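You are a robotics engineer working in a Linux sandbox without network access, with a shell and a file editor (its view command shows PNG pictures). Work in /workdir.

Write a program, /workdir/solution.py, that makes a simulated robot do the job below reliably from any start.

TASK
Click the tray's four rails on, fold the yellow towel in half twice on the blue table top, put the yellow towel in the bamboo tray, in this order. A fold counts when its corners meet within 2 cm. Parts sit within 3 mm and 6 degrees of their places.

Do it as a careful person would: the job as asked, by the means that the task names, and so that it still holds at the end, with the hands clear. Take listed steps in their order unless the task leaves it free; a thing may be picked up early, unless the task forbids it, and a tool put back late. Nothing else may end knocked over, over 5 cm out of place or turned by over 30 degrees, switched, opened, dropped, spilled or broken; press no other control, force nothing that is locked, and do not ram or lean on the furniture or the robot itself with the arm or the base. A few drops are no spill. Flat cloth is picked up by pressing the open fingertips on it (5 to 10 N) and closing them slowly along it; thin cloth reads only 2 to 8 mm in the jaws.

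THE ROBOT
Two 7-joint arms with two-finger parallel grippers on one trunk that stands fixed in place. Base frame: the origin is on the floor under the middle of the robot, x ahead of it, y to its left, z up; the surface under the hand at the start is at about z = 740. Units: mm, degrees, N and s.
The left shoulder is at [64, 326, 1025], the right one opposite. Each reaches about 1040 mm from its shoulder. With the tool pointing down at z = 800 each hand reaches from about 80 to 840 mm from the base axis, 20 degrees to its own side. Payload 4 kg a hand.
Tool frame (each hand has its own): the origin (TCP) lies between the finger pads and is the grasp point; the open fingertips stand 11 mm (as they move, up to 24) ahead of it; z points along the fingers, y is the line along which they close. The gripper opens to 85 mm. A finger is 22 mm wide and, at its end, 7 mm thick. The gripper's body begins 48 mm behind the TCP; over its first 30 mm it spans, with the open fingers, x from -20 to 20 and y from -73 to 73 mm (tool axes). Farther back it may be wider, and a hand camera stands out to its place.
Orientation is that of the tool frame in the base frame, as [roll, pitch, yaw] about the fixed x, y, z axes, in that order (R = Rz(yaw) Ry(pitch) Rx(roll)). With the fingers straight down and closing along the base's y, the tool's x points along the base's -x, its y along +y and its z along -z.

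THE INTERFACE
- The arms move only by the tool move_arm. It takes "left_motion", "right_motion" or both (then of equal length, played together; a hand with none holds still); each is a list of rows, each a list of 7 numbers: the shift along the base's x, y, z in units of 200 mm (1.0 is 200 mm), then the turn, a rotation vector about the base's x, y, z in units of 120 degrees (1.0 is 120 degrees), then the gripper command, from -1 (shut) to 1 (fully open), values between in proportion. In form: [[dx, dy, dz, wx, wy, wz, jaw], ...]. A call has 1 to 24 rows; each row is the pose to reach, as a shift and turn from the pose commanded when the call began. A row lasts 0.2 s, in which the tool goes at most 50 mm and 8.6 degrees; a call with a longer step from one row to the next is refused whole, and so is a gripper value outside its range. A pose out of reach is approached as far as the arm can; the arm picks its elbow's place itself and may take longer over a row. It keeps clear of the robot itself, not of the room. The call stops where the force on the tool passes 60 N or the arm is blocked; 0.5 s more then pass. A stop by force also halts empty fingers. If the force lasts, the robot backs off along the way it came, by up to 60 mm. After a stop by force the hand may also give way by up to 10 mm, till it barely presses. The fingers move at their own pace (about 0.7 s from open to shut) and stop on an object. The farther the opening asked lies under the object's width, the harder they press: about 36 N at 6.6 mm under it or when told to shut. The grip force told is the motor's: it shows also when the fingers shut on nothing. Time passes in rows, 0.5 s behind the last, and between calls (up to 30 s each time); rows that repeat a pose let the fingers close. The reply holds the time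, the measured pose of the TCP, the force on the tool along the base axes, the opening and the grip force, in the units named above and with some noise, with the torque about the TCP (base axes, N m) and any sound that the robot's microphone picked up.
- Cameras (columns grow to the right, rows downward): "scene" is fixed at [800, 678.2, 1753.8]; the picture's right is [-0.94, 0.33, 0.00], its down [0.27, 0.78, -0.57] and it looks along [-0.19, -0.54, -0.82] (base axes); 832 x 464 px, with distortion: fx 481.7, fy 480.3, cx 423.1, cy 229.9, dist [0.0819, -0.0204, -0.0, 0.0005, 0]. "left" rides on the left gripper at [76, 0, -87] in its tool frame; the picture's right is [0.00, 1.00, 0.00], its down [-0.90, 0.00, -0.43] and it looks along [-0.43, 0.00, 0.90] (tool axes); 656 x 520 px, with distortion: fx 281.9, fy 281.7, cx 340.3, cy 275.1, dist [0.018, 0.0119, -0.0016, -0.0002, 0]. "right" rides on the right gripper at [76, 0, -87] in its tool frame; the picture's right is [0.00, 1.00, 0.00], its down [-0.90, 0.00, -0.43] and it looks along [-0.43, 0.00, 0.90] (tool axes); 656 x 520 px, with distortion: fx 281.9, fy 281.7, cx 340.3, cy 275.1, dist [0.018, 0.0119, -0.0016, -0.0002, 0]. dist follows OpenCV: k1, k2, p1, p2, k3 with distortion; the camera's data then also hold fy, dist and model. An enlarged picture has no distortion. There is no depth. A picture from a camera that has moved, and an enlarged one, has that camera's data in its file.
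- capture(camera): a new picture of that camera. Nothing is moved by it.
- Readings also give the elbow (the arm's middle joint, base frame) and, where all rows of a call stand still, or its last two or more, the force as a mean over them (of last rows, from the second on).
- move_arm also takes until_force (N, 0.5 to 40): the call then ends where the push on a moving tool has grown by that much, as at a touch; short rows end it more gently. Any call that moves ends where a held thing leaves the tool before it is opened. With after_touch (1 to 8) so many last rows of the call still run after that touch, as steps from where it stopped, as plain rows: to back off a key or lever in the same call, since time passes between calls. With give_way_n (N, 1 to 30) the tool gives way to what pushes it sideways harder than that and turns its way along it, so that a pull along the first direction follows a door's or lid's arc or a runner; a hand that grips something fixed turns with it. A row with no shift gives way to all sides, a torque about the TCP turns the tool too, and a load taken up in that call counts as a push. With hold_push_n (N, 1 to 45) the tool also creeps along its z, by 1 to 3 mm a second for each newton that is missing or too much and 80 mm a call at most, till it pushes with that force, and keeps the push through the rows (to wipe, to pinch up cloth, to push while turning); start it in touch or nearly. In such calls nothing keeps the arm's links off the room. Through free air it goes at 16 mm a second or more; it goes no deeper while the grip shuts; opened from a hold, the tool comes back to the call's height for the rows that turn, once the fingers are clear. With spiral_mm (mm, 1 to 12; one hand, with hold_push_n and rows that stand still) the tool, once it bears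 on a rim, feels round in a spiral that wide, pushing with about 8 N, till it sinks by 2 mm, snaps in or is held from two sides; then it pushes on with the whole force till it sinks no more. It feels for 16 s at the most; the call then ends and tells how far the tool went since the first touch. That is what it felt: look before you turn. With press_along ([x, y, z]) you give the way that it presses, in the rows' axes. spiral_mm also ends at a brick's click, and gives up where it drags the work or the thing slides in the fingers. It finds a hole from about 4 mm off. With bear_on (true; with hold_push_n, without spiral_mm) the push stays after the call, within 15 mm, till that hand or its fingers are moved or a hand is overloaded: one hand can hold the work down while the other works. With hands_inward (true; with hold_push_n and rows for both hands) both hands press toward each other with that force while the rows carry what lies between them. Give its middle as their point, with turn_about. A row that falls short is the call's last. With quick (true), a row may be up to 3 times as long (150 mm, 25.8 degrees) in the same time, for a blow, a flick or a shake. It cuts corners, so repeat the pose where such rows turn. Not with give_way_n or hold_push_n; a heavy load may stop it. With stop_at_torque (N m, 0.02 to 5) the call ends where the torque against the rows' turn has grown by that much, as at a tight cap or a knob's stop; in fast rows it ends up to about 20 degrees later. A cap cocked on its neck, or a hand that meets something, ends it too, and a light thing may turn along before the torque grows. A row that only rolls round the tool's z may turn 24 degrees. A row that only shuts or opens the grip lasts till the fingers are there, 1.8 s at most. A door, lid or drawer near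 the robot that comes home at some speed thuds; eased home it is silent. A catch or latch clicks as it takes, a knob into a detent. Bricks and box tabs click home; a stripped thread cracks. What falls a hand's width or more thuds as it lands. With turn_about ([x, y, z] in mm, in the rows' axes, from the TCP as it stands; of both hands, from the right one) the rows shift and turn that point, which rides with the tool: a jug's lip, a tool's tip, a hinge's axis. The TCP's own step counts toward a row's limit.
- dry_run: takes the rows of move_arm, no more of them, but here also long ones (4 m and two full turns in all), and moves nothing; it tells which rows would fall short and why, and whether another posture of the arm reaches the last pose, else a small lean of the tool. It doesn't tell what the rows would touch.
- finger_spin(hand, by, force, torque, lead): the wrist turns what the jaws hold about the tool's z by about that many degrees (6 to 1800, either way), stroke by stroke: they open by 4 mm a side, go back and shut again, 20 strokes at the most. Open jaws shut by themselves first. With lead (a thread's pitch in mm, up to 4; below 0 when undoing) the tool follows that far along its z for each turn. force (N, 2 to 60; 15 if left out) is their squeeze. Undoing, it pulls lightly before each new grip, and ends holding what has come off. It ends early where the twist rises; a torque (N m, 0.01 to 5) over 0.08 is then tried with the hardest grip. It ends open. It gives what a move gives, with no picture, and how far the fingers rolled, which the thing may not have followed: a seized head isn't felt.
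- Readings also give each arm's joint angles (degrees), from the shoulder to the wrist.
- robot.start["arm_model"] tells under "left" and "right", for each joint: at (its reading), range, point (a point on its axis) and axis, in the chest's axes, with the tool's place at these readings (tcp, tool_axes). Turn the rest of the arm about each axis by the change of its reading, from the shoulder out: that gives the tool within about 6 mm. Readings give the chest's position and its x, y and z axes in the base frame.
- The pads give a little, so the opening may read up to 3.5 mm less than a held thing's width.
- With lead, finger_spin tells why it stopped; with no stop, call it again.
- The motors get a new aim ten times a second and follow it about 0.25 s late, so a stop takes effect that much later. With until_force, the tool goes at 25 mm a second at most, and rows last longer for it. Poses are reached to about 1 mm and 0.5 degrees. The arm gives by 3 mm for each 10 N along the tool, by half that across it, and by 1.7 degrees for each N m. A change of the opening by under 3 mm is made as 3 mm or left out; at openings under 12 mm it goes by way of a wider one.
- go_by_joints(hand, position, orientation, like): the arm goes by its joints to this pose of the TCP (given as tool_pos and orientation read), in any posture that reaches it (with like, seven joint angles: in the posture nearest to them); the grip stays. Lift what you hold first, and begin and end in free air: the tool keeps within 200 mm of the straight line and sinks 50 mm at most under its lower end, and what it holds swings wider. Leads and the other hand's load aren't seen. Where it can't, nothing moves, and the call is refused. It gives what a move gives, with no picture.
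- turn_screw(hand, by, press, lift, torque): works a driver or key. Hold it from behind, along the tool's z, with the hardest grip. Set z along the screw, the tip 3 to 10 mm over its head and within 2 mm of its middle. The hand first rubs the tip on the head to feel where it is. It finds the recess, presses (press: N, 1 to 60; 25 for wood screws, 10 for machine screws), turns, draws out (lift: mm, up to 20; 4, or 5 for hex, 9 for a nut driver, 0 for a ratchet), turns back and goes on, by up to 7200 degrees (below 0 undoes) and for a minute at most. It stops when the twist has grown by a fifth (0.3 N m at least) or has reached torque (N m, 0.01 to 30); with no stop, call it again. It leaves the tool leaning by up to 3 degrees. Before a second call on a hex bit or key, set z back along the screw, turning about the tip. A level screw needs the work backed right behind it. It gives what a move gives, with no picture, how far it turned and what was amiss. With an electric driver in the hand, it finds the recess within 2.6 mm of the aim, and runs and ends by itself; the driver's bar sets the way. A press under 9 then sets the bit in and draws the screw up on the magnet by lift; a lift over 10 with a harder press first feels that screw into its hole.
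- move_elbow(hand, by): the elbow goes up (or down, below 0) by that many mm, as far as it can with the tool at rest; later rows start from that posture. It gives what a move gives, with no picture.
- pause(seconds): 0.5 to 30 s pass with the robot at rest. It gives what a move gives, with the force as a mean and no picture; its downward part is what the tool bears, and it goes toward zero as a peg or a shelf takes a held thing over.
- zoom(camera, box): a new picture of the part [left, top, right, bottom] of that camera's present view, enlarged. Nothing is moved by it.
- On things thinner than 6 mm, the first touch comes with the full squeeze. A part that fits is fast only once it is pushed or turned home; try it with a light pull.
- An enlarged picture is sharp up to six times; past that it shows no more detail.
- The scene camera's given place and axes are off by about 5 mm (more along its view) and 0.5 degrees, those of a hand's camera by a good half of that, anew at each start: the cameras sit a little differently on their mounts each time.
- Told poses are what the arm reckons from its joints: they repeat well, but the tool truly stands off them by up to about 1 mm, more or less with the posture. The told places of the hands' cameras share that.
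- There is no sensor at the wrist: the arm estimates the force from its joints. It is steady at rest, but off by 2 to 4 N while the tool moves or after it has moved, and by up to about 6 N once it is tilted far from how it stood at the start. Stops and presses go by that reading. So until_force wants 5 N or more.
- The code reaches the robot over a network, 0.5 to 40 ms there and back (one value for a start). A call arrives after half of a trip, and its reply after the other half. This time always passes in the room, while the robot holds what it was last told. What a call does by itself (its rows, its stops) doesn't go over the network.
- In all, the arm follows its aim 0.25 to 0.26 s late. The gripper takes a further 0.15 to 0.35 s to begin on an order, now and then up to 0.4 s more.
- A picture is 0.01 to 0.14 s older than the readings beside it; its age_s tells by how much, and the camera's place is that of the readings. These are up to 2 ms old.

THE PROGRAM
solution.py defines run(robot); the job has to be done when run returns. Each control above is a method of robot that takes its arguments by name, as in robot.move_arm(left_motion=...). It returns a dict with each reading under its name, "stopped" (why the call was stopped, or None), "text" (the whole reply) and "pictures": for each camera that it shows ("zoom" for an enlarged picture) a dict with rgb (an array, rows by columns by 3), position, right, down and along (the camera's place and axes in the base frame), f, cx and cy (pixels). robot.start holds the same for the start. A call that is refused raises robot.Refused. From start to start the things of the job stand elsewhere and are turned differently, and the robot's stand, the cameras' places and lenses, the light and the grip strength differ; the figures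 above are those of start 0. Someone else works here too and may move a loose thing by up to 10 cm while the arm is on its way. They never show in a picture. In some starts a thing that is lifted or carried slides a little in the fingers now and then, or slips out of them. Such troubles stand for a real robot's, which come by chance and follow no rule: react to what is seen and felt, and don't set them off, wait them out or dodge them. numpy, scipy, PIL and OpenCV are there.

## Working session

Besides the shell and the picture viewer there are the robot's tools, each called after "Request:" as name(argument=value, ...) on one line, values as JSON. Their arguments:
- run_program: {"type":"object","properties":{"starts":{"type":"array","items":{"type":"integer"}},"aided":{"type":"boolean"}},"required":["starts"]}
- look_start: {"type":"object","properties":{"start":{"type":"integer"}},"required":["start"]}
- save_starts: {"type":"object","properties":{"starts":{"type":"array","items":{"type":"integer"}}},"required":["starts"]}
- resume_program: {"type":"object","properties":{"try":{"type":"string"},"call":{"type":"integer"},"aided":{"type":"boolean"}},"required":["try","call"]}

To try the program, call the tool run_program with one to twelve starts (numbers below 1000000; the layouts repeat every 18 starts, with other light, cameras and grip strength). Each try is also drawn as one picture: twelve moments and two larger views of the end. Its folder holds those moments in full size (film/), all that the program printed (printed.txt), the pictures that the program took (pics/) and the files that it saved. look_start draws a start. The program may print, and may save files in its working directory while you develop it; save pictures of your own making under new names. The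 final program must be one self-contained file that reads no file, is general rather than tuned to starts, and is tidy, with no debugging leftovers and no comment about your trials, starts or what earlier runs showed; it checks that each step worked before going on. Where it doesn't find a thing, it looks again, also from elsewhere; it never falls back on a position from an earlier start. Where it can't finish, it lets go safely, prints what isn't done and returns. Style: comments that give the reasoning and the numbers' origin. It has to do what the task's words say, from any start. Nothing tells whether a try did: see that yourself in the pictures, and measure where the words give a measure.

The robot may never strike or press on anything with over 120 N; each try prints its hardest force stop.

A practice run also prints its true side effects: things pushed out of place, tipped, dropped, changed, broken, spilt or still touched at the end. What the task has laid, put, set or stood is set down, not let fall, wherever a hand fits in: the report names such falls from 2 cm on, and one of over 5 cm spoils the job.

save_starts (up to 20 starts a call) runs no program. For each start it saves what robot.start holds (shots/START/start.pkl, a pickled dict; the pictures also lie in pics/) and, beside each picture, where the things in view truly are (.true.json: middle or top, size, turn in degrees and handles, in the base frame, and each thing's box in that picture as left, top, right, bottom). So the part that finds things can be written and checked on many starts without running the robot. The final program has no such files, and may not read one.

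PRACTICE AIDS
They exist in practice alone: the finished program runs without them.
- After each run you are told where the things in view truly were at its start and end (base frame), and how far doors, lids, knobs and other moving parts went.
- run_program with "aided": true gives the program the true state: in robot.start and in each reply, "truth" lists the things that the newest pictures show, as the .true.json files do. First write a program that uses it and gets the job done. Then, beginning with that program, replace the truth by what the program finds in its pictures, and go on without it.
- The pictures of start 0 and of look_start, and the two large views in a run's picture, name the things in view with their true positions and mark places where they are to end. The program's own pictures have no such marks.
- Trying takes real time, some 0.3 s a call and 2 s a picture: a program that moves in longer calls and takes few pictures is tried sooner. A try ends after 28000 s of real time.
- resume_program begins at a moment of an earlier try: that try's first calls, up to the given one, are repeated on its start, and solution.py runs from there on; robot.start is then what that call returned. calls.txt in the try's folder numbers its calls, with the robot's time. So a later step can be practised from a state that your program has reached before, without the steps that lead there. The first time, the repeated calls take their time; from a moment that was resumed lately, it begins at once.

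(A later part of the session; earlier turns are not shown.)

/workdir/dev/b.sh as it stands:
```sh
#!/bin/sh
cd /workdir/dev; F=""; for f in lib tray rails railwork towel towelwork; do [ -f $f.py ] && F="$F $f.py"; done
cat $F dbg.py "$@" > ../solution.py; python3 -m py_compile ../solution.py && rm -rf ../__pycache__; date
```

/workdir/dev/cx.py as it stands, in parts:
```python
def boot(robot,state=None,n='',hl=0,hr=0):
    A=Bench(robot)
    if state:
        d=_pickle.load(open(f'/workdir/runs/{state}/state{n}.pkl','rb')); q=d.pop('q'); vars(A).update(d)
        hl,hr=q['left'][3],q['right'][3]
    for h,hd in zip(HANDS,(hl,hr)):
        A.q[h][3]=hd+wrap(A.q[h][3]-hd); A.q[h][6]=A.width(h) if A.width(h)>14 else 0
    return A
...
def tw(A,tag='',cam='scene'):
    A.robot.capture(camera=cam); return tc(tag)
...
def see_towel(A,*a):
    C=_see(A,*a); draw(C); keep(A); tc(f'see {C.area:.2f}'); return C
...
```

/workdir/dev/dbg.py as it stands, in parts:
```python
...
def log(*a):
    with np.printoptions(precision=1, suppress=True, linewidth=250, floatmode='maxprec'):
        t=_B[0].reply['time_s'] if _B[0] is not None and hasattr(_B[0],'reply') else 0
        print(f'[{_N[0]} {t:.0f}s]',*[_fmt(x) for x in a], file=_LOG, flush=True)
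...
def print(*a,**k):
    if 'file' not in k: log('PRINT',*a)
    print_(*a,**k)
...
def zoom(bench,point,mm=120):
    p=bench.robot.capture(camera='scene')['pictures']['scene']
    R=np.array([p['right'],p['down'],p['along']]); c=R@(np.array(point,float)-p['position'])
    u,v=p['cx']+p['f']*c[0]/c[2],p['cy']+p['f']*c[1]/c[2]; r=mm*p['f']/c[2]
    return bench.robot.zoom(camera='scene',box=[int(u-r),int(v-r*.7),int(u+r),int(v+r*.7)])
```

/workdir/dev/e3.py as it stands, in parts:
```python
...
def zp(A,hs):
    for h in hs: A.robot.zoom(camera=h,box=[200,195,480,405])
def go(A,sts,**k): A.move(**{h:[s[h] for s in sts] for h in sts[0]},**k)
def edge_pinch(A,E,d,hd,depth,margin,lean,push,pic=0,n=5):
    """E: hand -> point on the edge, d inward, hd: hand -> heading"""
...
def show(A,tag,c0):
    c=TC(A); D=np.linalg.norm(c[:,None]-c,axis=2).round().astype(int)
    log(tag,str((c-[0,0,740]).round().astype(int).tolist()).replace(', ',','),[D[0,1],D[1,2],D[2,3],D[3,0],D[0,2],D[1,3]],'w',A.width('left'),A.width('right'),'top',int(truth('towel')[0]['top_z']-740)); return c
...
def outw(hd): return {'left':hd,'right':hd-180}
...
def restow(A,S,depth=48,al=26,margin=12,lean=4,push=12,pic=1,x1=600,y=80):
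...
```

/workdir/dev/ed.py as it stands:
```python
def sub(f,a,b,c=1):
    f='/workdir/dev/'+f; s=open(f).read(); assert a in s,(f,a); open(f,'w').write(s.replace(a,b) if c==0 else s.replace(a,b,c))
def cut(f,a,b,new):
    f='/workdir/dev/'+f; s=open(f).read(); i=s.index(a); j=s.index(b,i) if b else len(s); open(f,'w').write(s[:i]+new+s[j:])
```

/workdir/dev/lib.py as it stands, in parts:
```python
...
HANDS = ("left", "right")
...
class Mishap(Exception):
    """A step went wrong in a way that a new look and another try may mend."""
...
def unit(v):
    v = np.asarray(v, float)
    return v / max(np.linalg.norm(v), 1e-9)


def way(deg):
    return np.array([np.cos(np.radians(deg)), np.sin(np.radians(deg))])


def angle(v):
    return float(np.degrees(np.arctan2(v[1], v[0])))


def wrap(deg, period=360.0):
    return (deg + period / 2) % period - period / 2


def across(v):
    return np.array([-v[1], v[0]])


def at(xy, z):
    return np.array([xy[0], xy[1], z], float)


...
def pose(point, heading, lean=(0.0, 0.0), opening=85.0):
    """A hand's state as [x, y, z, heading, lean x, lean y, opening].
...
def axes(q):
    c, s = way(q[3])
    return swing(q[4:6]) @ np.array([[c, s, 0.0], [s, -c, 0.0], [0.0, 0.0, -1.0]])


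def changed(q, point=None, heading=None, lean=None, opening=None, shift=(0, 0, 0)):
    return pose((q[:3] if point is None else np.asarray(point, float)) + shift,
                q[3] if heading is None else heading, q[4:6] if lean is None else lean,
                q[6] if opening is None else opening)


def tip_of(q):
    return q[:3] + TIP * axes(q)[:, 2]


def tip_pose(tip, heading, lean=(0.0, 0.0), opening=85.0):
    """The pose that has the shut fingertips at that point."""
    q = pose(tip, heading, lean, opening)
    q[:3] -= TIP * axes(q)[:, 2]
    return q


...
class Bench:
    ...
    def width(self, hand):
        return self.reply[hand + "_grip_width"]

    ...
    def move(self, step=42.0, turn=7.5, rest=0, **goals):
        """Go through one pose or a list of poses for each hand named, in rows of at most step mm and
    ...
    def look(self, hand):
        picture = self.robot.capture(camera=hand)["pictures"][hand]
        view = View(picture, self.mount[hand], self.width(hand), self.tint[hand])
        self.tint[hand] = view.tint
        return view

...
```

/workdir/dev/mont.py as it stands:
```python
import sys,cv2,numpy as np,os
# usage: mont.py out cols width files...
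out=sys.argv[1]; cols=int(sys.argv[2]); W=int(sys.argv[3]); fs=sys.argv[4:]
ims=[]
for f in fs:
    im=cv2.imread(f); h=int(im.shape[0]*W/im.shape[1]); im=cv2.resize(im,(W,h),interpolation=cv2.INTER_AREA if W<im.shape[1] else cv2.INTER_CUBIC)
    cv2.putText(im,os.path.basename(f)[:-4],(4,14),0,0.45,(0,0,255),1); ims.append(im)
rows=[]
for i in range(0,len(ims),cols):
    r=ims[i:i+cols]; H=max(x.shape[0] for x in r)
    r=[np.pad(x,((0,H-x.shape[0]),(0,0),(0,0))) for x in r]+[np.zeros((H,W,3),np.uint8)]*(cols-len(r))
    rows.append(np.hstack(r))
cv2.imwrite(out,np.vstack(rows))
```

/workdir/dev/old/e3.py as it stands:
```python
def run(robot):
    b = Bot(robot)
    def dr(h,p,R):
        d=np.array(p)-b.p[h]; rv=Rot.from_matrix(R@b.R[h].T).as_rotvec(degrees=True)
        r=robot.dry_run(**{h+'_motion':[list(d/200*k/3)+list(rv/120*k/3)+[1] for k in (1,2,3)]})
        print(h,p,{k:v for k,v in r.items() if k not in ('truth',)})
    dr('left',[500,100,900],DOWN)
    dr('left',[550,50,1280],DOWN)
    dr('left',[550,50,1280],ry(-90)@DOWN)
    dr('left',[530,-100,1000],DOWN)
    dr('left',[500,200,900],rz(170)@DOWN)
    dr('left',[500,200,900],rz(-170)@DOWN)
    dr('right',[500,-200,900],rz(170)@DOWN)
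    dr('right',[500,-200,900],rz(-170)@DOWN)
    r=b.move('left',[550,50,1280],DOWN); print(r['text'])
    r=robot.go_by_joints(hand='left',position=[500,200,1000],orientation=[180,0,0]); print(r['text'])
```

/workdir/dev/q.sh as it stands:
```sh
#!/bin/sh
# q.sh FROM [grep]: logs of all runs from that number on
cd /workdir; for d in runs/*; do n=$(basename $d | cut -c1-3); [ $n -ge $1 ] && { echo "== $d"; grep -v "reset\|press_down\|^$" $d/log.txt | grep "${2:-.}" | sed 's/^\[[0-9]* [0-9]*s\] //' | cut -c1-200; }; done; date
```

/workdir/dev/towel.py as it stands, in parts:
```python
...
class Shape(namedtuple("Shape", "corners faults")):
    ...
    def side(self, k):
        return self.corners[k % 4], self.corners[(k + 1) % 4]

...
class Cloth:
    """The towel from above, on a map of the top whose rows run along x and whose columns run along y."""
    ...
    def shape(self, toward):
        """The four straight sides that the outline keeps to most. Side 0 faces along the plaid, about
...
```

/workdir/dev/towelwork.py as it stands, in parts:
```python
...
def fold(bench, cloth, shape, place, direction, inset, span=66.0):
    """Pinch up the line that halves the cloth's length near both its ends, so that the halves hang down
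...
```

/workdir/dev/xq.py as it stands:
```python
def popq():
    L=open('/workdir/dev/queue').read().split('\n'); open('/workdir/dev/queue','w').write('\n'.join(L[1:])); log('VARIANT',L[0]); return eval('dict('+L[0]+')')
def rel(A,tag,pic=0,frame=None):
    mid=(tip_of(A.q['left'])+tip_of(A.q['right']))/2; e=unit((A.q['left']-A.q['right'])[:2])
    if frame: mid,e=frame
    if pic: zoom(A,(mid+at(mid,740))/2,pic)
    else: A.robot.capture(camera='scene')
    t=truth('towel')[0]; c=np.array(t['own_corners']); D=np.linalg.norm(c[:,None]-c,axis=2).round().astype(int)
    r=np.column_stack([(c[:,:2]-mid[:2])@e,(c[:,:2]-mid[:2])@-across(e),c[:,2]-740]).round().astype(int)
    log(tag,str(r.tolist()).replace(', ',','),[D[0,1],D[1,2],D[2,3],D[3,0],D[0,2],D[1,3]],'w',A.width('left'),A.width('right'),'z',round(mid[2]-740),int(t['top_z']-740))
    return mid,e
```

View /workdir/pics/m.png

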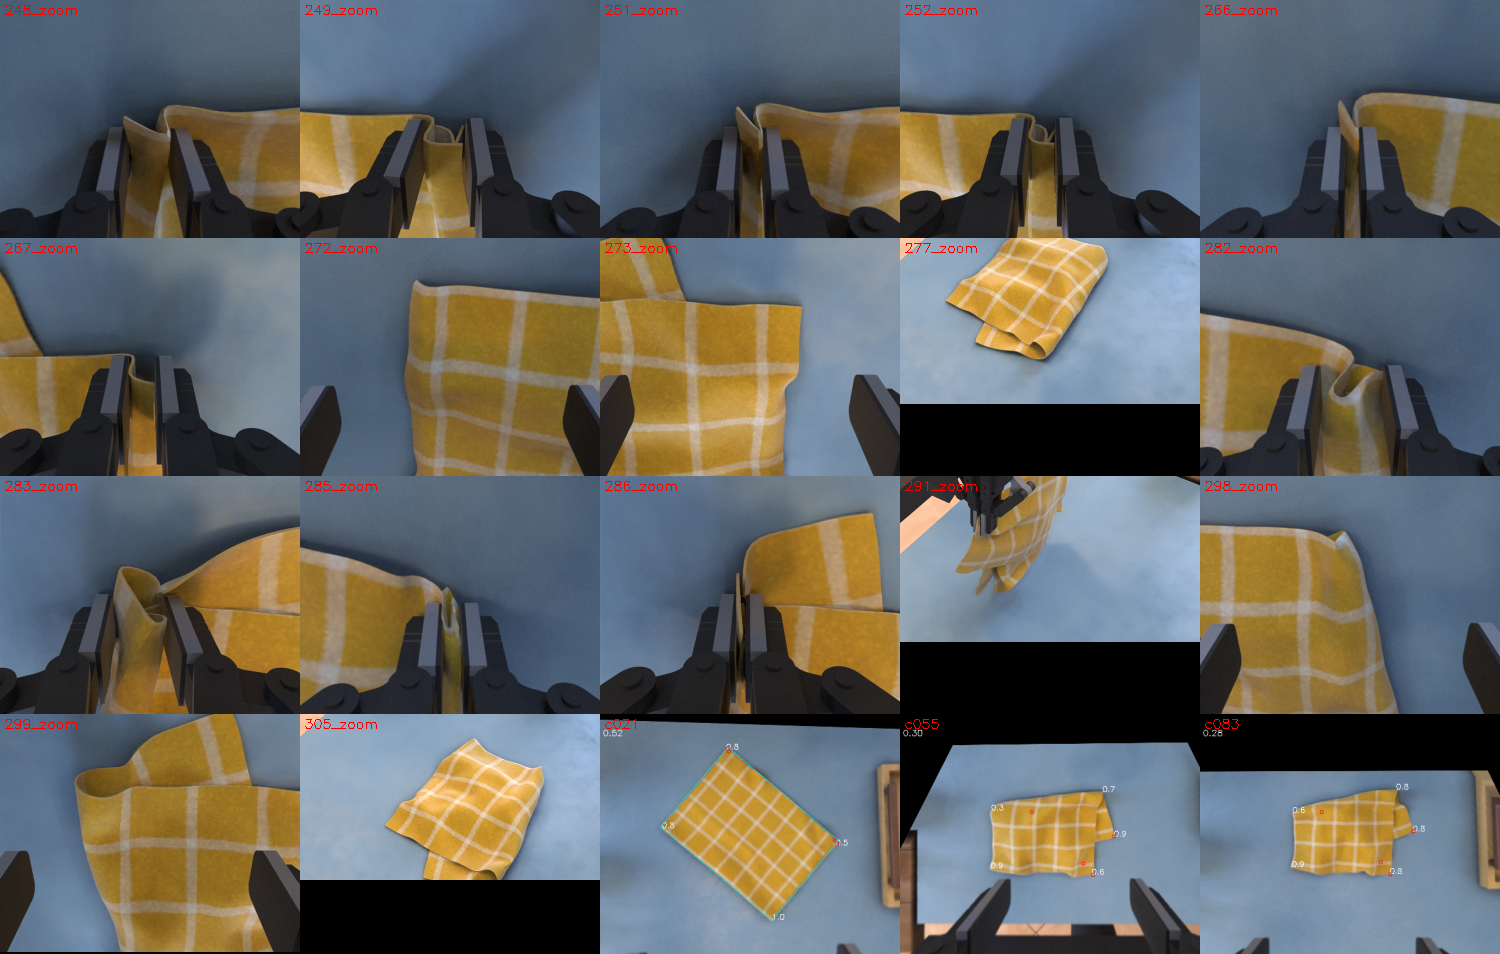

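```bash
cd /workdir/dev; cat >> e3.py <<'E'
def ahead_of(w): return 24-13*(w/85)**2
def scoop_pose(p,z,d,hd,lean,w):
    q=pose(at(p,740+z),hd,lean*d,w); n=at(d*np.cos(np.radians(lean)),np.sin(np.radians(lean)))
    q[:3]+=n*w/2-ahead_of(w)*axes(q)[:,2]; return q
def sfold2(A,S,x0=500,y=80,depth=42,al=14,lift=70,LE=58,bite=22,pic=1,zend=14):
    a,b=S.side(3); e=unit(a-b); d=-across(e); hd=90+wrap(angle(e)-90); z0=1+7*np.sin(np.radians(LE))
    P=edge_pinch(A,{'left':a-26*e},d,outw(hd),depth,12,2,12,0); show(A,' pinched',0)
    A.move(left=changed(A.q['left'],shift=at(-8*e-10*d,lift)),step=12); pa=tip_of(A.q['left'])[:2]
    s0=pa-80*e; s0+=d*((b-s0)@d)*.5
    B=lambda p,w,z=z0:scoop_pose(p,z,d,hd-180,LE,w)
    A.move(right=B(s0-50*d,50,80)); A.move(right=B(s0-35*d,50)); show(A,' ready',0); zp(A,['right']); zoom(A,(*s0,760),170)
    A.move(right=B(s0+(bite+4)*d,50),step=10); zp(A,['right'])
    end=b+al*e+bite*d
    A.move(right=[B(s0+(bite+4)*d,36),B(end,30)],step=8); show(A,' slid',0); zp(A,['right'])
    A.move(right=[B(end,w) for w in (22,14,6,0)],rest=2); A.move(right=B(end,0,20)); c=show(A,' shut',0); zp(A,['right']); log('   tip',tip_of(A.q['right']))
    pb=tip_of(A.q['right'])[:2]; gap=(pa-pb)@e+8; mid=pb+e*gap/2
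    held=np.argsort(np.linalg.norm(c[:,:2]-pb,axis=1)); L=313-bite; X=np.array([1.,0]); o=np.array([x0,y]); dd=depth-bite
    def pr(mid,hd,z,lean,back=0.,down=0.,w=0.):
        e=way(hd); d=-across(e)
        return {'left':tip_pose(at(mid+e*gap/2+d*back,740+z-down),hd,(0,0),w),'right':scoop_pose(mid-e*gap/2,z,d,hd-180,lean,w)}
    go(A,[pr(mid+d*25,hd,90,45,dd*.7,dd*.7),pr(mid+d*.4*L,hd,.8*L,25,0,dd),pr(mid+d*.4*L,hd,L+40,10,0,dd)],step=20); show(A,' up',0)
    go(A,[pr(o-70*X,90,L+30,10,0,dd)],step=20,rest=3); show(A,' swung',0); zoom(A,(*o,880),260)
    r=313/2-bite
    go(A,[pr(o+5*X,90,L-5,10,0,dd),pr(o+(L-r+30)*X,90,r-8,10,0,dd)],step=15); c=show(A,' laid',0)
    for h in HANDS: A.robot.capture(camera=h)
    p2=c[held[2:],:2].mean(0); g=p2+[bite,al+gap/2]; f=g+r*X
    go(A,[pr(f+r*.97*np.cos(np.radians(t))*X,90,r*.97*np.sin(np.radians(t))+4,le,-dd*np.cos(np.radians(t)),dd*np.sin(np.radians(t))) for t,le in ((100,20),(130,40),(155,52))]+[pr(g,90,zend,LE,dd,5)],step=15); show(A,' down',0); log('   tip',tip_of(A.q['right']))
    zp(A,HANDS)
    go(A,[pr(g,90,zend,LE,dd+8,5,22)])
    go(A,[{'left':changed(A.q['left'],shift=(0,0,z)),'right':pr(g-s*X,90,zend+u,LE,0,0,22)['right']} for z,s,u in ((30,35,0),(80,60,50))],step=10); c=show(A,'SFOLD',0)
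    A.move(**{h:changed(A.q[h],shift=(0,0,60),lean=(0,0),opening=85) for h in HANDS})
E
cat > x9.py <<'E'
def run(robot):
  try:
    A=boot(robot,'051_start71',182); C=Cloth(A,A.look('right')); S=C.shape(0)
    fold(A,C,S,(600,80),-40,24,53.); C=see_towel(A,360); S=C.shape(-40); log(S.lengths,S.faults,S.corners); show(A,'FOLD1',0)
    sfold2(A,S); A.towel=np.array([580,80.])
    C=see_towel(A,300); S=C.shape(0); log(S.lengths,S.faults); zoom(A,(580,80,745),170)
    restow(A,S,x1=620)
    C=see_towel(A,300); S=C.shape(0); log(S.lengths,S.faults); zoom(A,(540,80,745),170)
  except Exception: log('FAILED',_tb.format_exc())
E
./b.sh cx.py xq.py e3.py x9.py
```

```text
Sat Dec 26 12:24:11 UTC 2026
```

Request:
resume_program(try="051_start71", call=182, aided=true)

```text
start 71: the program ran to its end; ended at 406 s after 62 calls; force stops 0; side effects: glass towel is still touched; picture: runs/056_start71/film.png
truly, at the start (base frame, mm): bamboo tray middle [598.0, -316.0, 758.0], turned 92.0 degrees; long tray rail middle [381.0, 124.0, 747.0], turned 102.0 degrees; long tray rail middle [365.0, 356.0, 747.0], turned -120.0 degrees; short tray rail middle [432.0, 240.0, 753.0], turned -1.0 degrees; short tray rail middle [639.0, 174.0, 747.0], turned -108.0 degrees; yellow towel middle [519.0, -41.0, 760.0], its own corners [[458.0, 59.0, 741.0], [455.0, -84.0, 741.0], [633.0, -103.0, 741.0], [579.0, 87.0, 741.0]], 22% lying open; blue table top top [571.0, -65.0, 740.0], turned 90.0 degrees; bamboo tray top [598.0, -316.0, 748.0], turned -88.0 degrees; cutlery divider middle [411.0, 510.0, 795.0], turned -90.0 degrees; cutlery holder middle [508.0, 510.0, 784.0], turned -90.0 degrees; cutlery divider middle [375.0, 510.0, 795.0], turned -90.0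 degrees; divider packing middle [393.0, 510.0, 752.0], turned -90.0 degrees; drain bung middle [313.0, 510.0, 751.0], turned -90.0 degrees; glass prong middle [485.0, 595.0, 801.0], turned -90.0 degrees; glass prong middle [529.0, 595.0, 801.0], turned -90.0 degrees; glass prong middle [441.0, 595.0, 801.0], turned -90.0 degrees
truly, at the end (base frame, mm): bamboo tray middle [598.0, -316.0, 758.0], turned 92.0 degrees; long tray rail middle [602.0, -422.0, 779.0], turned 92.0 degrees; long tray rail middle [593.0, -210.0, 779.0], turned 92.0 degrees; short tray rail middle [455.0, -322.0, 779.0], turned -88.0 degrees; short tray rail middle [741.0, -311.0, 779.0], turned -88.0 degrees; yellow towel middle [577.0, 202.0, 751.0], its own corners [[558.0, 223.0, 745.0], [563.0, 209.0, 757.0], [534.0, 97.0, 741.0], [525.0, 104.0, 741.0]], 27% lying open; blue table top top [571.0, -65.0, 740.0], turned 90.0 degrees; bamboo tray top [598.0, -316.0, 748.0], turned -88.0 degrees; cutlery holder middle [508.0, 510.0, 784.0], turned -90.0 degrees; cutlery divider middle [411.0, 510.0, 795.0], turned -90.0 degrees; divider packing middle [393.0, 510.0, 752.0], turned -90.0 degrees; cutlery divider middle [375.0, 510.0, 795.0], turned -90.0 degrees; glass prong middle [529.0, 595.0, 801.0], turned -90.0 degrees; prong packing middle [463.0, 595.0, 753.0], turned -90.0 degrees; drain bung middle [313.0, 510.0, 751.0], turned -90.0 degrees; glass prong middle [397.0, 595.0, 801.0], turned -90.0 degrees
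```

```bash
cd /workdir; dev/q.sh 056 | cut -c1-220; R=runs/056_start71; python3 dev/mont.py pics/m.png 5 300 $R/pics/*zoom.png $R/c*.png
```

```text
== runs/056_start71
see 0.52 [[576,-112,741],[585,-105,742],[785,131,742],[781,128,741]] (11 309 5 316 321 304) 0.51 755
[321.2 230.8 319.2 229.3] [7.7 5.6 3.9 7.7] [[ 582.  -115.6]
 [ 789.5  129.6]
 [ 612.4  277.5]
 [ 407.3   33. ]]
FOLD1 [[576,-112,1],[585,-105,2],[785,131,2],[781,128,1]] (11 309 5 316 321 304) w 85.2 85.2 top 15
  pressed ((736.4 [-2.6  2.1 12.3] (0.12 0.17 0.12)))
 pinched [[572,-110,1],[580,-104,2],[785,131,2],[780,128,1]] (10 312 6 316 322 306) w 7.20 85.2 top 20
 ready [[555,-110,1],[562,-104,3],[773,125,2],[768,122,1]] (9 311 6 315 321 306) w 6.40 50.1 top 84
 slid [[581,-89,1],[582,-86,9],[770,123,2],[765,121,1]] (9 281 5 279 284 276) w 6.00 31.6 top 84
 shut [[552,-101,1],[555,-99,4],[770,123,2],[765,121,1]] (5 309 5 308 313 304) w 6.00 0.00 top 84
   tip [585.  -90.3 760.2]
 up [[498,112,165],[494,107,170],[634,107,1],[625,103,1]] (8 219 10 208 213 214) w 6.00 0.00 top 331
 swung [[415,181,150],[398,180,155],[526,93,1],[519,100,1]] (18 218 10 199 206 212) w 4.80 0.00 top 320
 laid [[567,173,17],[563,156,24],[527,92,3],[520,100,1]] (19 76 11 88 91 74) w 4.80 0.00 top 127
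 down [[560,224,4],[567,209,14],[546,98,2],[537,103,1]] (19 114 10 123 127 111) w 4.80 0.00 top 55
   tip [545.1 110.1 753.6]
  REACH (left_joint angles: [14.0, 45.4, 17.6, 91.9, -17.5, 45.4, -78.6] right_joint angles: [102.2, 80.3, 63.7, 99.3, -34.8, 7.7, -142.2] right hand out of reach, approached as far as the arm can: ro
FAILED Traceback (most recent call last):
  File "solution.py", line 1537, in run
    sfold2(A,S); A.towel=np.array([580,80.])
    ~~~~~~^^^^^
  File "solution.py", line 1531, in sfold2
    go(A,[{'left':changed(A.q['left'],shift=(0,0,z)),'right':pr(g-s*X,90,zend+u,LE,0,0,22)['right']} for z,s,u in ((30,35,0),(80,60,50))],step=10); c=show(A,'SFOLD',0)
    ~~^^^^^^^^^^^^^^^^^^^^^^^^^^^^^^^^^^^^^^^^^^^^^^^^^^^^^^^^^^^^^^^^^^^^^^^^^^^^^^^^^^^^^^^^^^^^^^^^^^^^^^^^^^^^^^^^^^^^^^^^^^^^^^^^^^^^^^^^^^^^
  File "solution.py", line 1448, in go
    def go(A,sts,**k): A.move(**{h:[s[h] for s in sts] for h in sts[0]},**k)
                       ~~~~~~^^^^^^^^^^^^^^^^^^^^^^^^^^^^^^^^^^^^^^^^^^^^^^^
  File "solution.py", line 310, in move
    raise Mishap("a pose was out of reach")
<run_path>.Mishap: a pose was out of reach
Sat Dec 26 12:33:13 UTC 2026
```

View /workdir/pics/m.png

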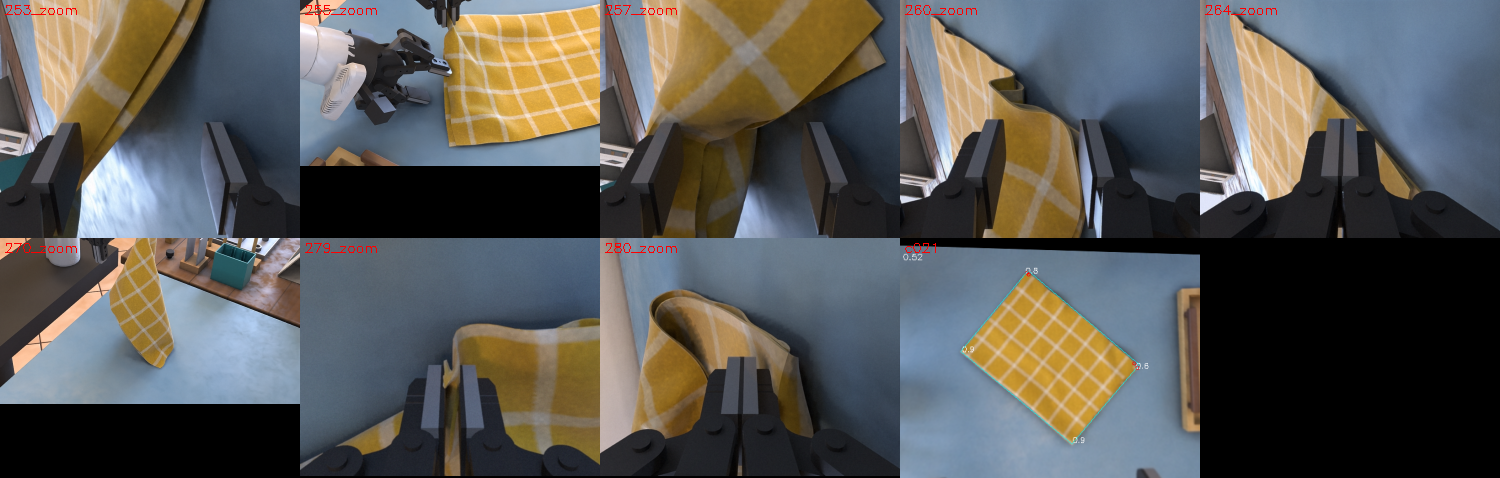

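```bash
cd /workdir/dev; python3 - <<'E'
exec(open('ed.py').read())
s=open('e3.py').read(); s=s[:s.index('def sfold2')]
s+='''def sfold2(A,S,o=(500,0),H=135,depth=42,al=14,lift=55,LE=58,bite=26,pic=1,zend=14):
    a,b=S.side(3); e=unit(a-b); d=-across(e); hd=90+wrap(angle(e)-90); z0=1+7*np.sin(np.radians(LE))
    P=edge_pinch(A,{'left':a-26*e},d,outw(hd),depth,12,2,12,0); show(A,' pinched',0)
    A.move(left=changed(A.q['left'],shift=at(-8*e,lift)),step=12); pa=tip_of(A.q['left'])[:2]
    s0=b+e*((pa-b)@e-90)
    B=lambda p,w,z=z0:scoop_pose(p,z,d,hd-180,LE,w)
    A.move(right=B(s0-40*d,70,80)); A.move(right=B(s0-25*d,70)); c=show(A,' ready',0); zp(A,['right']); A.robot.capture(camera='right')
    A.move(right=B(s0+(bite+8)*d,70),step=10); zp(A,['right']); zoom(A,(*s0,760),170)
    end=b+al*e+bite*d
    A.move(right=[B(end,50)],step=8); show(A,' slid',0); zp(A,['right'])
    A.move(right=[B(end,w) for w in (40,30,22,14,6,0)],rest=2); A.move(right=B(end,0,20)); c=show(A,' shut',0); zp(A,['right']); log('   tip',tip_of(A.q['right']))
    if A.width('right')<.5: raise Mishap('missed')
    pb=tip_of(A.q['right'])[:2]; gap=(pa-pb)@e+8; mid=pb+e*gap/2
    held=np.argsort(np.linalg.norm(c[:,:2]-pb,axis=1)); r1=c[held[:2],:2].mean(0)-pb; bite=-(r1@d)/np.sin(np.radians(LE)); al=-(r1@e); log('  bite',bite,al)
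    L=313-bite; X=way(H-90); o=np.array(o,float); dd=depth-bite
    def pr(mid,hd,z,lean,back=0.,down=0.,w=0.):
        e=way(hd); d=-across(e)
        return {'left':tip_pose(at(mid+e*gap/2+d*back,740+z-down),hd,(0,0),w),'right':scoop_pose(mid-e*gap/2,z,d,hd-180,lean,w)}
    go(A,[pr(mid+d*25,hd,90,45,dd*.7,dd*.7),pr(mid+d*.4*L,hd,.8*L,25,0,dd),pr(mid+d*.4*L,hd,L+40,10,0,dd)],step=20); show(A,' up',0)
    go(A,[pr(o-70*X,H,L+30,10,0,dd)],step=20,rest=3); show(A,' swung',0); zoom(A,(*o,880),260)
    r=313/2-bite
    go(A,[pr(o+5*X,H,L-5,10,0,dd),pr(o+(L-r+30)*X,H,r-8,10,0,dd)],step=15); c=show(A,' laid',0)
    for h in HANDS: A.robot.capture(camera=h)
    p2=c[held[2:],:2].mean(0); g=p2+bite*X+(al+gap/2)*way(H); f=g+r*X
    go(A,[pr(f+r*.97*np.cos(np.radians(t))*X,H,r*.97*np.sin(np.radians(t))+4,le,-dd*np.cos(np.radians(t)),dd*np.sin(np.radians(t))) for t,le in ((100,20),(130,40),(155,52))]+[pr(g,H,zend,LE,dd,5)],step=15); show(A,' down',0); log('   tip',tip_of(A.q['right']))
    zp(A,HANDS)
    go(A,[pr(g,H,zend,LE,dd+8,5,22)])
    go(A,[{'left':changed(A.q['left'],shift=(0,0,z)),'right':pr(g-s*X,H,zend+u,LE,0,0,22)['right']} for z,s,u in ((30,bite+12,0),(80,bite+20,50))],step=10); c=show(A,'SFOLD',0)
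    A.move(**{h:changed(A.q[h],shift=(0,0,60),lean=(0,0),opening=85) for h in HANDS})
'''
open('e3.py','w').write(s)
E
cat > x9.py <<'E'
def run(robot):
  try:
    A=boot(robot,'051_start71',182); C=Cloth(A,A.look('right')); S=C.shape(0)
    fold(A,C,S,(600,110),-45,24,53.); C=see_towel(A,360); S=C.shape(-45); log(S.lengths,S.faults,S.corners); show(A,'FOLD1',0)
    sfold2(A,S); A.towel=np.array([560,60.])
    C=see_towel(A,300); S=C.shape(45); log(S.lengths,S.faults); zoom(A,(560,60,745),170)
    restow(A,S,x1=620)
    C=see_towel(A,300); S=C.shape(0); log(S.lengths,S.faults); zoom(A,(540,80,745),170)
  except Exception: log('FAILED',_tb.format_exc())
E
./b.sh cx.py xq.py e3.py x9.py
```

```text
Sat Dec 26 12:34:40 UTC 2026
```

Request:
resume_program(try="051_start71", call=182, aided=true)

```text
start 71: the program ran to its end; ended at 443 s after 95 calls; force stops 0; side effects: none; picture: runs/057_start71/film.png
truly, at the start (base frame, mm): bamboo tray middle [598.0, -316.0, 758.0], turned 92.0 degrees; long tray rail middle [381.0, 124.0, 747.0], turned 102.0 degrees; long tray rail middle [365.0, 356.0, 747.0], turned -120.0 degrees; short tray rail middle [432.0, 240.0, 753.0], turned -1.0 degrees; short tray rail middle [639.0, 174.0, 747.0], turned -108.0 degrees; yellow towel middle [519.0, -41.0, 760.0], its own corners [[458.0, 59.0, 741.0], [455.0, -84.0, 741.0], [633.0, -103.0, 741.0], [579.0, 87.0, 741.0]], 22% lying open; blue table top top [571.0, -65.0, 740.0], turned 90.0 degrees; bamboo tray top [598.0, -316.0, 748.0], turned -88.0 degrees; cutlery divider middle [411.0, 510.0, 795.0], turned -90.0 degrees; cutlery holder middle [508.0, 510.0, 784.0], turned -90.0 degrees; cutlery divider middle [375.0, 510.0, 795.0],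 turned -90.0 degrees; divider packing middle [393.0, 510.0, 752.0], turned -90.0 degrees; drain bung middle [313.0, 510.0, 751.0], turned -90.0 degrees; glass prong middle [485.0, 595.0, 801.0], turned -90.0 degrees; glass prong middle [529.0, 595.0, 801.0], turned -90.0 degrees; glass prong middle [441.0, 595.0, 801.0], turned -90.0 degrees
truly, at the end (base frame, mm): bamboo tray middle [598.0, -316.0, 758.0], turned 92.0 degrees; long tray rail middle [602.0, -422.0, 779.0], turned 92.0 degrees; long tray rail middle [593.0, -210.0, 779.0], turned 92.0 degrees; short tray rail middle [455.0, -322.0, 779.0], turned -88.0 degrees; short tray rail middle [741.0, -311.0, 779.0], turned -88.0 degrees; yellow towel middle [574.0, 78.0, 744.0], its own corners [[488.0, -19.0, 744.0], [506.0, -27.0, 745.0], [489.0, -20.0, 741.0], [493.0, -29.0, 741.0]], 26% lying open; blue table top top [571.0, -65.0, 740.0], turned 90.0 degrees; bamboo tray top [598.0, -316.0, 748.0], turned -88.0 degrees; cutlery divider middle [411.0, 510.0, 795.0], turned -90.0 degrees; cutlery divider middle [375.0, 510.0, 795.0], turned -90.0 degrees; cutlery holder middle [508.0, 510.0, 784.0], turned -90.0 degrees; divider packing middle [393.0, 510.0, 752.0], turned -90.0 degrees; glass prong middle [397.0, 595.0, 801.0], turned -90.0 degrees; glass prong middle [441.0, 595.0, 801.0], turned -90.0 degrees; glass prong middle [485.0, 595.0, 801.0], turned -90.0 degrees; glass prong middle [529.0, 595.0, 801.0], turned -90.0 degrees
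```

```bash
cd /workdir; dev/q.sh 057 | cut -c1-220; R=runs/057_start71; python3 dev/mont.py pics/m.png 5 300 $R/pics/*zoom.png $R/c*.png
```

```text
== runs/057_start71
see 0.52 [[560,-79,741],[569,-72,742],[788,144,743],[784,142,741]] (11 308 5 315 319 303) 0.51 754
[320.1 229.4 318.9 229.3] [6.8 4.4 2.8 6.8] [[564.7 -82. ]
 [792.4 142.9]
 [630.  305. ]
 [403.2  80.8]]
FOLD1 [[560,-79,1],[569,-72,2],[788,144,3],[784,142,1]] (11 308 5 315 319 303) w 85.2 85.2 top 14
  pressed ((736.6 [-1.8  1.5 10.9] (0.18 0.22 -0.25)))
 pinched [[556,-78,1],[565,-71,2],[787,145,3],[783,143,1]] (11 310 5 317 321 305) w 6.80 85.2 top 19
 ready [[551,-73,1],[559,-66,3],[787,144,3],[783,142,1]] (11 310 5 316 321 306) w 6.00 70.5 top 69
 slid [[560,-74,23],[565,-68,20],[787,144,3],[783,142,1]] (8 307 5 311 315 303) w 6.00 52.0 top 69
 shut [[556,-75,33],[559,-70,30],[784,138,3],[780,136,1]] (7 308 5 309 313 304) w 6.00 2.30 top 69
   tip [572.  -55.3 757.1]
  bite 26.4 2.03
 up [[652,20,357],[653,22,349],[671,14,35],[671,6,43]] (8 315 11 315 323 307) w 6.00 2.30 top 357
 swung [[516,-122,347],[517,-120,339],[545,-120,25],[544,-129,33]] (8 315 12 315 323 307) w 6.00 2.30 top 347
 laid [[697,58,153],[698,60,145],[575,-94,2],[565,-101,1]] (8 244 12 257 247 254) w 6.00 2.30 top 153
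 down [[572,-97,31],[576,-92,28],[565,-103,2],[554,-108,1]] (7 30 12 37 30 38) w 6.00 2.30 top 31
   tip [588.3 -77.7 755.5]
SFOLD [[555,-109,2],[569,-98,6],[565,-103,1],[554,-108,1]] (18 8 12 2 12 19) w 22.0 22.4 top 22
see 0.27 [[555,-109,742],[569,-98,746],[565,-103,741],[554,-108,741]] (18 8 12 2 12 19) 0.27 762
[233.  161.9 229.8 172. ] [5.4 4.6 5.4 5.4]
  pressed ((735.7 [-1.   2.9 11.6] (0.25 -0.03 0.04)) (736.2 [-1.9 -1.7 11.6] (-0.10 -0.05 0.08)))
 pinched [[557,-107,2],[571,-96,6],[566,-100,1],[556,-106,1]] (18 8 12 2 11 19) w 3.20 6.00 top 33
 up [[448,-19,30],[441,-27,50],[446,-16,17],[450,-29,29]] (23 35 18 10 13 23) w 3.20 5.60 top 192
 down [[494,-22,4],[513,-29,6],[495,-24,1],[500,-33,1]] (20 19 10 13 4 14) w 3.20 5.60 top 33
STOW [[488,-19,4],[506,-27,5],[489,-20,1],[493,-29,1]] (20 19 10 12 3 14) w 84.8 85.2 top 17
see 0.26 [[488,-19,744],[506,-27,745],[489,-20,741],[493,-29,741]] (20 19 10 12 3 14) 0.26 757
[229.  159.  232.9 162.5] [3.8 9.2 9.2 7.7]
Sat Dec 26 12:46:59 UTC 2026
```

View /workdir/pics/m.png

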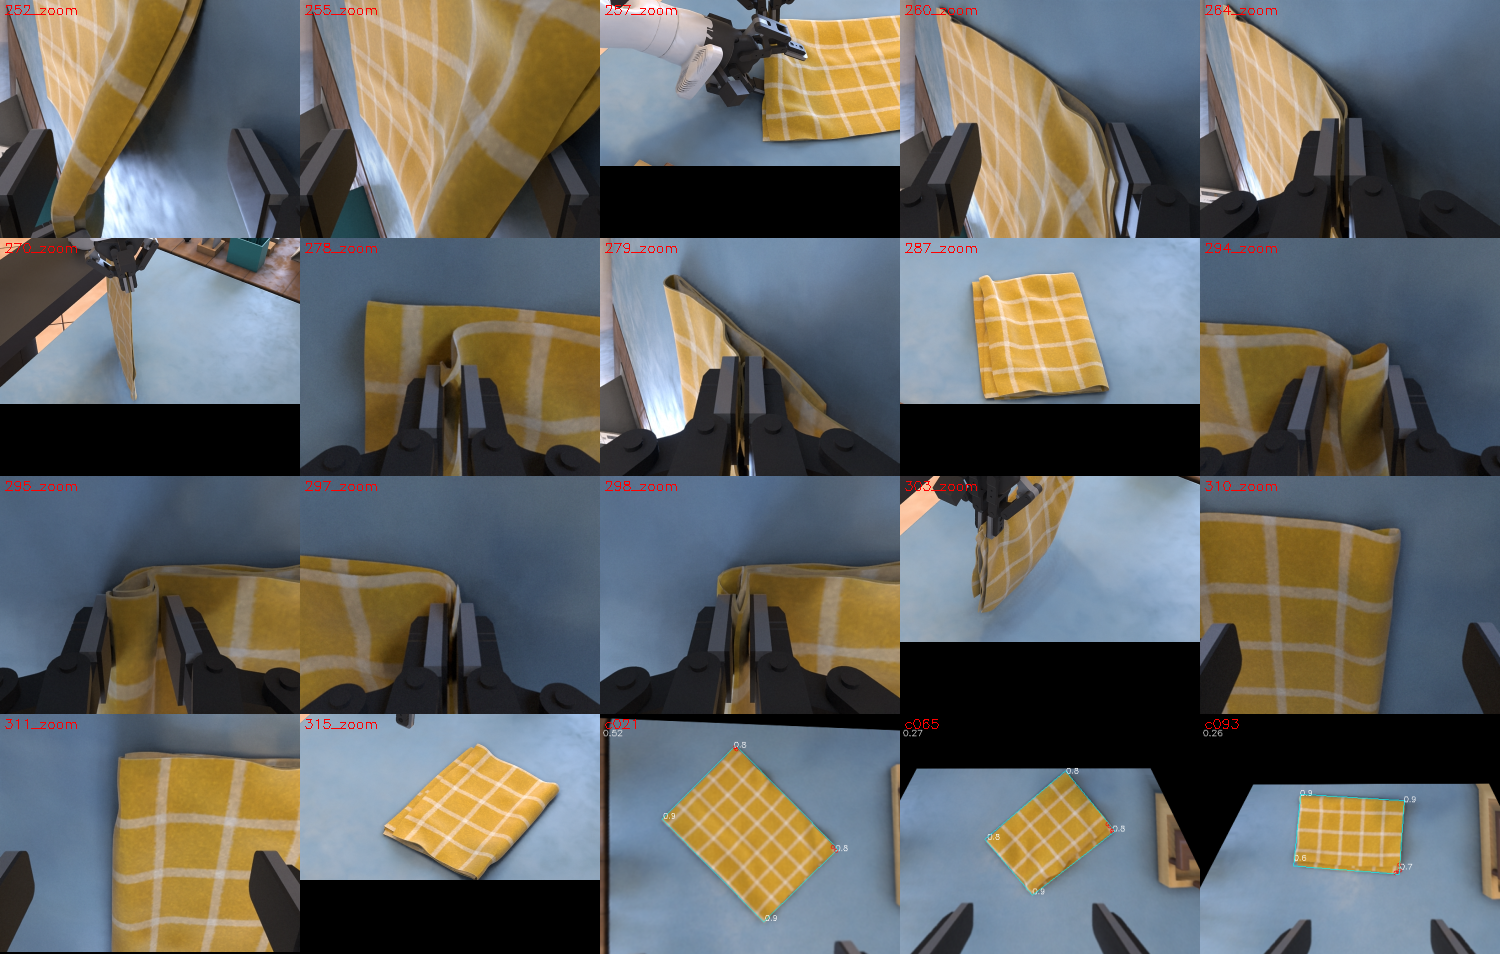

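```bash
cd /workdir; python3 - <<'E'
import json,glob,numpy as np,pickle
L={}
for s in range(18):
    T={}
    for f in glob.glob(f'shots/{s}/pics/*.true.json'):
        d=json.load(open(f))
        for t in (d if isinstance(d,list) else d.get('things',d)):
            T.setdefault((t['name'],'top' in t),t)
    tr=T[('bamboo tray',False)]; tw=T[('yellow towel',False)]; tb=T.get(('blue table top',True))
    c=np.array(tw['own_corners'])[:,:2]; 
    a=np.radians(tr['yaw']); ym=tr['centre'][1]+abs(np.sin(a))*150+abs(np.cos(a))*113
    cl=[(t['name'],t['centre'][:2],t['foot_top_z'][1]) for (n,top),t in T.items() if not top and 'foot_top_z' in t and 'tray' not in n and t['centre'][1]>0]
    print(s,'table',tb and tb['top'][:2],'tray',tr['centre'][:2],tr['yaw'],'ymax',round(ym),'towel',tw['centre'][:2],(c[1:]-c[0]).astype(int).tolist(),'clutter top',max([c[2] for c in cl],default=0))
    L[s]=(tb and tb['top'][:2],tr['centre'][:2],tr['yaw'])
pickle.dump(L,open('dev/layouts.pkl','wb'))
d=pickle.load(open('shots/0/start.pkl','rb')); print(d['arm_model'])
E
grep -h "calibrate_on_tray" runs/0{29,44,51}_*/log.txt | sed 's/.*table//' | tr '\n' ' '; ls -d runs/0{29,44,51}_* | sed 's/.*start//' | tr '\n' ' '
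```

```text
0 table [670.0, 35.0] tray [610.0, -247.0] 133.0 ymax -60 towel [619.0, 59.0] [[-3, -143], [175, -162], [121, 28]] clutter top 846.0
1 table [621.0, -15.0] tray [571.0, -422.0] -16.0 ymax -272 towel [569.0, 9.0] [[-3, -143], [175, -162], [121, 28]] clutter top 858.0
2 table None tray [657.0, -403.0] -31.0 ymax -229 towel [657.0, -98.0] [[-48, -141], [129, -186], [144, -22]] clutter top 846.0
3 table [621.0, -115.0] tray [583.0, -395.0] -64.0 ymax -211 towel [569.0, -91.0] [[-3, -143], [175, -162], [121, 28]] clutter top 846.0
4 table None tray [512.0, -312.0] 3.0 ymax -191 towel [583.0, -52.0] [[-64, -131], [90, -239], [125, -34]] clutter top 846.0
5 table [571.0, -65.0] tray [506.0, -350.0] 103.0 ymax -178 towel [532.0, -32.0] [[10, -137], [185, -168], [125, 15]] clutter top 0
6 table [620.0, -15.0] tray [626.0, -293.0] -28.0 ymax -123 towel [569.0, 9.0] [[-3, -143], [175, -162], [121, 28]] clutter top 846.0
7 table [670.0, -65.0] tray [660.0, -311.0] 83.0 ymax -148 towel [619.0, -41.0] [[-3, -143], [175, -162], [121, 28]] clutter top 846.0
8 table [621.0, -115.0] tray [572.0, -396.0] -126.0 ymax -208 towel [569.0, -91.0] [[-3, -143], [175, -162], [121, 28]] clutter top 846.0
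9 table [571.0, -65.0] tray [503.0, -351.0] 10.0 ymax -214 towel [519.0, -41.0] [[-3, -143], [175, -162], [121, 28]] clutter top 858.0
10 table None tray [428.0, -419.0] 112.0 ymax -238 towel [517.0, 4.0] [[-5, -149], [151, -199], [158, 1]] clutter top 0
11 table [571.0, -165.0] tray [520.0, -415.0] -2.0 ymax -297 towel [561.0, -128.0] [[-7, -146], [157, -186], [144, 23]] clutter top 846.0
12 table [621.0, -115.0] tray [557.0, -399.0] 103.0 ymax -227 towel [626.0, -103.0] [[-30, -147], [148, -208], [141, -8]] clutter top 846.0
13 table [571.0, -65.0] tray [532.0, -330.0] -119.0 ymax -144 towel [519.0, -41.0] [[-3, -143], [175, -162], [121, 28]] clutter top 858.0
14 table [671.0, 35.0] tray [529.0, -338.0] 18.0 ymax -184 towel [669.0, 73.0] [[33, -148], [202, -153], [155, 6]] clutter top 0
15 table [521.0, -15.0] tray [524.0, -246.0] 92.0 ymax -92 towel [469.0, 9.0] [[-3, -143], [175, -162], [121, 28]] clutter top 858.0
16 table [721.0, -15.0] tray [559.0, -289.0] -170.0 ymax -152 towel [729.0, -12.0] [[-13, -158], [172, -182], [148, 5]] clutter top 846.0
17 table [571.0, -65.0] tray [598.0, -316.0] 92.0 ymax -162 towel [519.0, -41.0] [[-3, -143], [175, -162], [121, 28]] clutter top 858.0
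{'left': {'at': [133.89, -45.28, 79.63, 90.7, 44.7, 96.83, 128.35], 'range': [[-175.0, 175.0], [-126.0, 126.0], [-175.0, 175.0], [2.0, 145.0], [-175.0, 175.0], [-117.0, 117.0], [-175.0, 175.0]], 'point': [[60.0, 330.0, -128.4], [63.9, 326.3, 0.0], [172.1, 429.6, 148.0], [271.8, 534.9, 300.5], [396.1, 370.1, 329.9], [461.2, 287.4, 342.5], [461.0, 287.2, 175.0]], 'axis': [[0.0, 0.0, -1.0], [0.7207, -0.6932, 0.0], [0.4926, 0.5121, 0.7037], [0.6096, 0.3741, -0.6989], [0.615, -0.7794, 0.1193], [0.7851, 0.6194, -0.0008], [-0.0003, -0.0008, -1.0]], 'slides': [False, False, False, False, False, False, False], 'tcp': [460.9, 287.0, 33.0], 'tool_axes': [[-1.0, 0.0015, 0.0003], [0.0015, 1.0, -0.0008], [-0.0003, -0.0008, -1.0]]}, 'right': {'at': [6.23, 35.25, -34.65, 72.28, 19.55, 78.2, 140.21], 'range': [[-175.0, 175.0], [-126.0, 126.0], [-175.0, 175.0], [2.0, 145.0], [-175.0, 175.0], [-117.0, 117.0], [-175.0, 175.0]], 'point': [[60.0, -330.0, -128.4], [60.6, -335.3, 0.0], [182.0, -328.5, 171.8], [299.2, -310.4, 345.7], [452.4, -174.9, 305.3], [531.9, -108.4, 283.8], [531.9, -108.1, 116.3]], 'axis': [[0.0, 0.0, 1.0], [-0.1085, 0.9941, 0.0], [-0.5737, -0.0626, -0.8167], [-0.5508, 0.7674, 0.3281], [-0.752, -0.6269, 0.2037], [-0.6402, 0.7682, 0.0006], [-0.0003, -0.0009, 1.0]], 'slides': [False, False, False, False, False, False, False], 'tcp': [531.9, -107.9, -25.7], 'tool_axes': [[-1.0, -0.0003, -0.0003], [-0.0003, 1.0, 0.0009], [0.0003, 0.0009, -1.0]]}}
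 [620.  -8.]  [ 624. -116.]  [572. -60.]  [572. -64.]  [672. -68.]  [ 616. -112.]  [516. -16.]  [ 572. -164.]  [ 620. -116.]  [572. -68.]  [672.  36.]  [512. -16.]  [672.  40.]  [ 672. -112.]  [ 624. -108.]  [568. -64.]  [568. -64.]  [620. -12.]  [516.  -8.]  [ 568. -160.]  [ 620. -116.]  [672.  44.]  [516. -12.]  [716. -16.]  [672.  32.]  [ 668. -108.]  [ 616. -112.]  [568. -64.]  [572. -64.]  [668. -64.]  [ 620. -112.]  [512.  -8.]  [ 620. -120.]  [668.  44.]  [724. -16.]  [576. -60.] 19 21 22 23 25 26 28 29 30 31 32 33 36 38 39 40 41 42 46 47 48 50 51 52 54 56 57 58 59 61 62 64 66 68 70 71 
```

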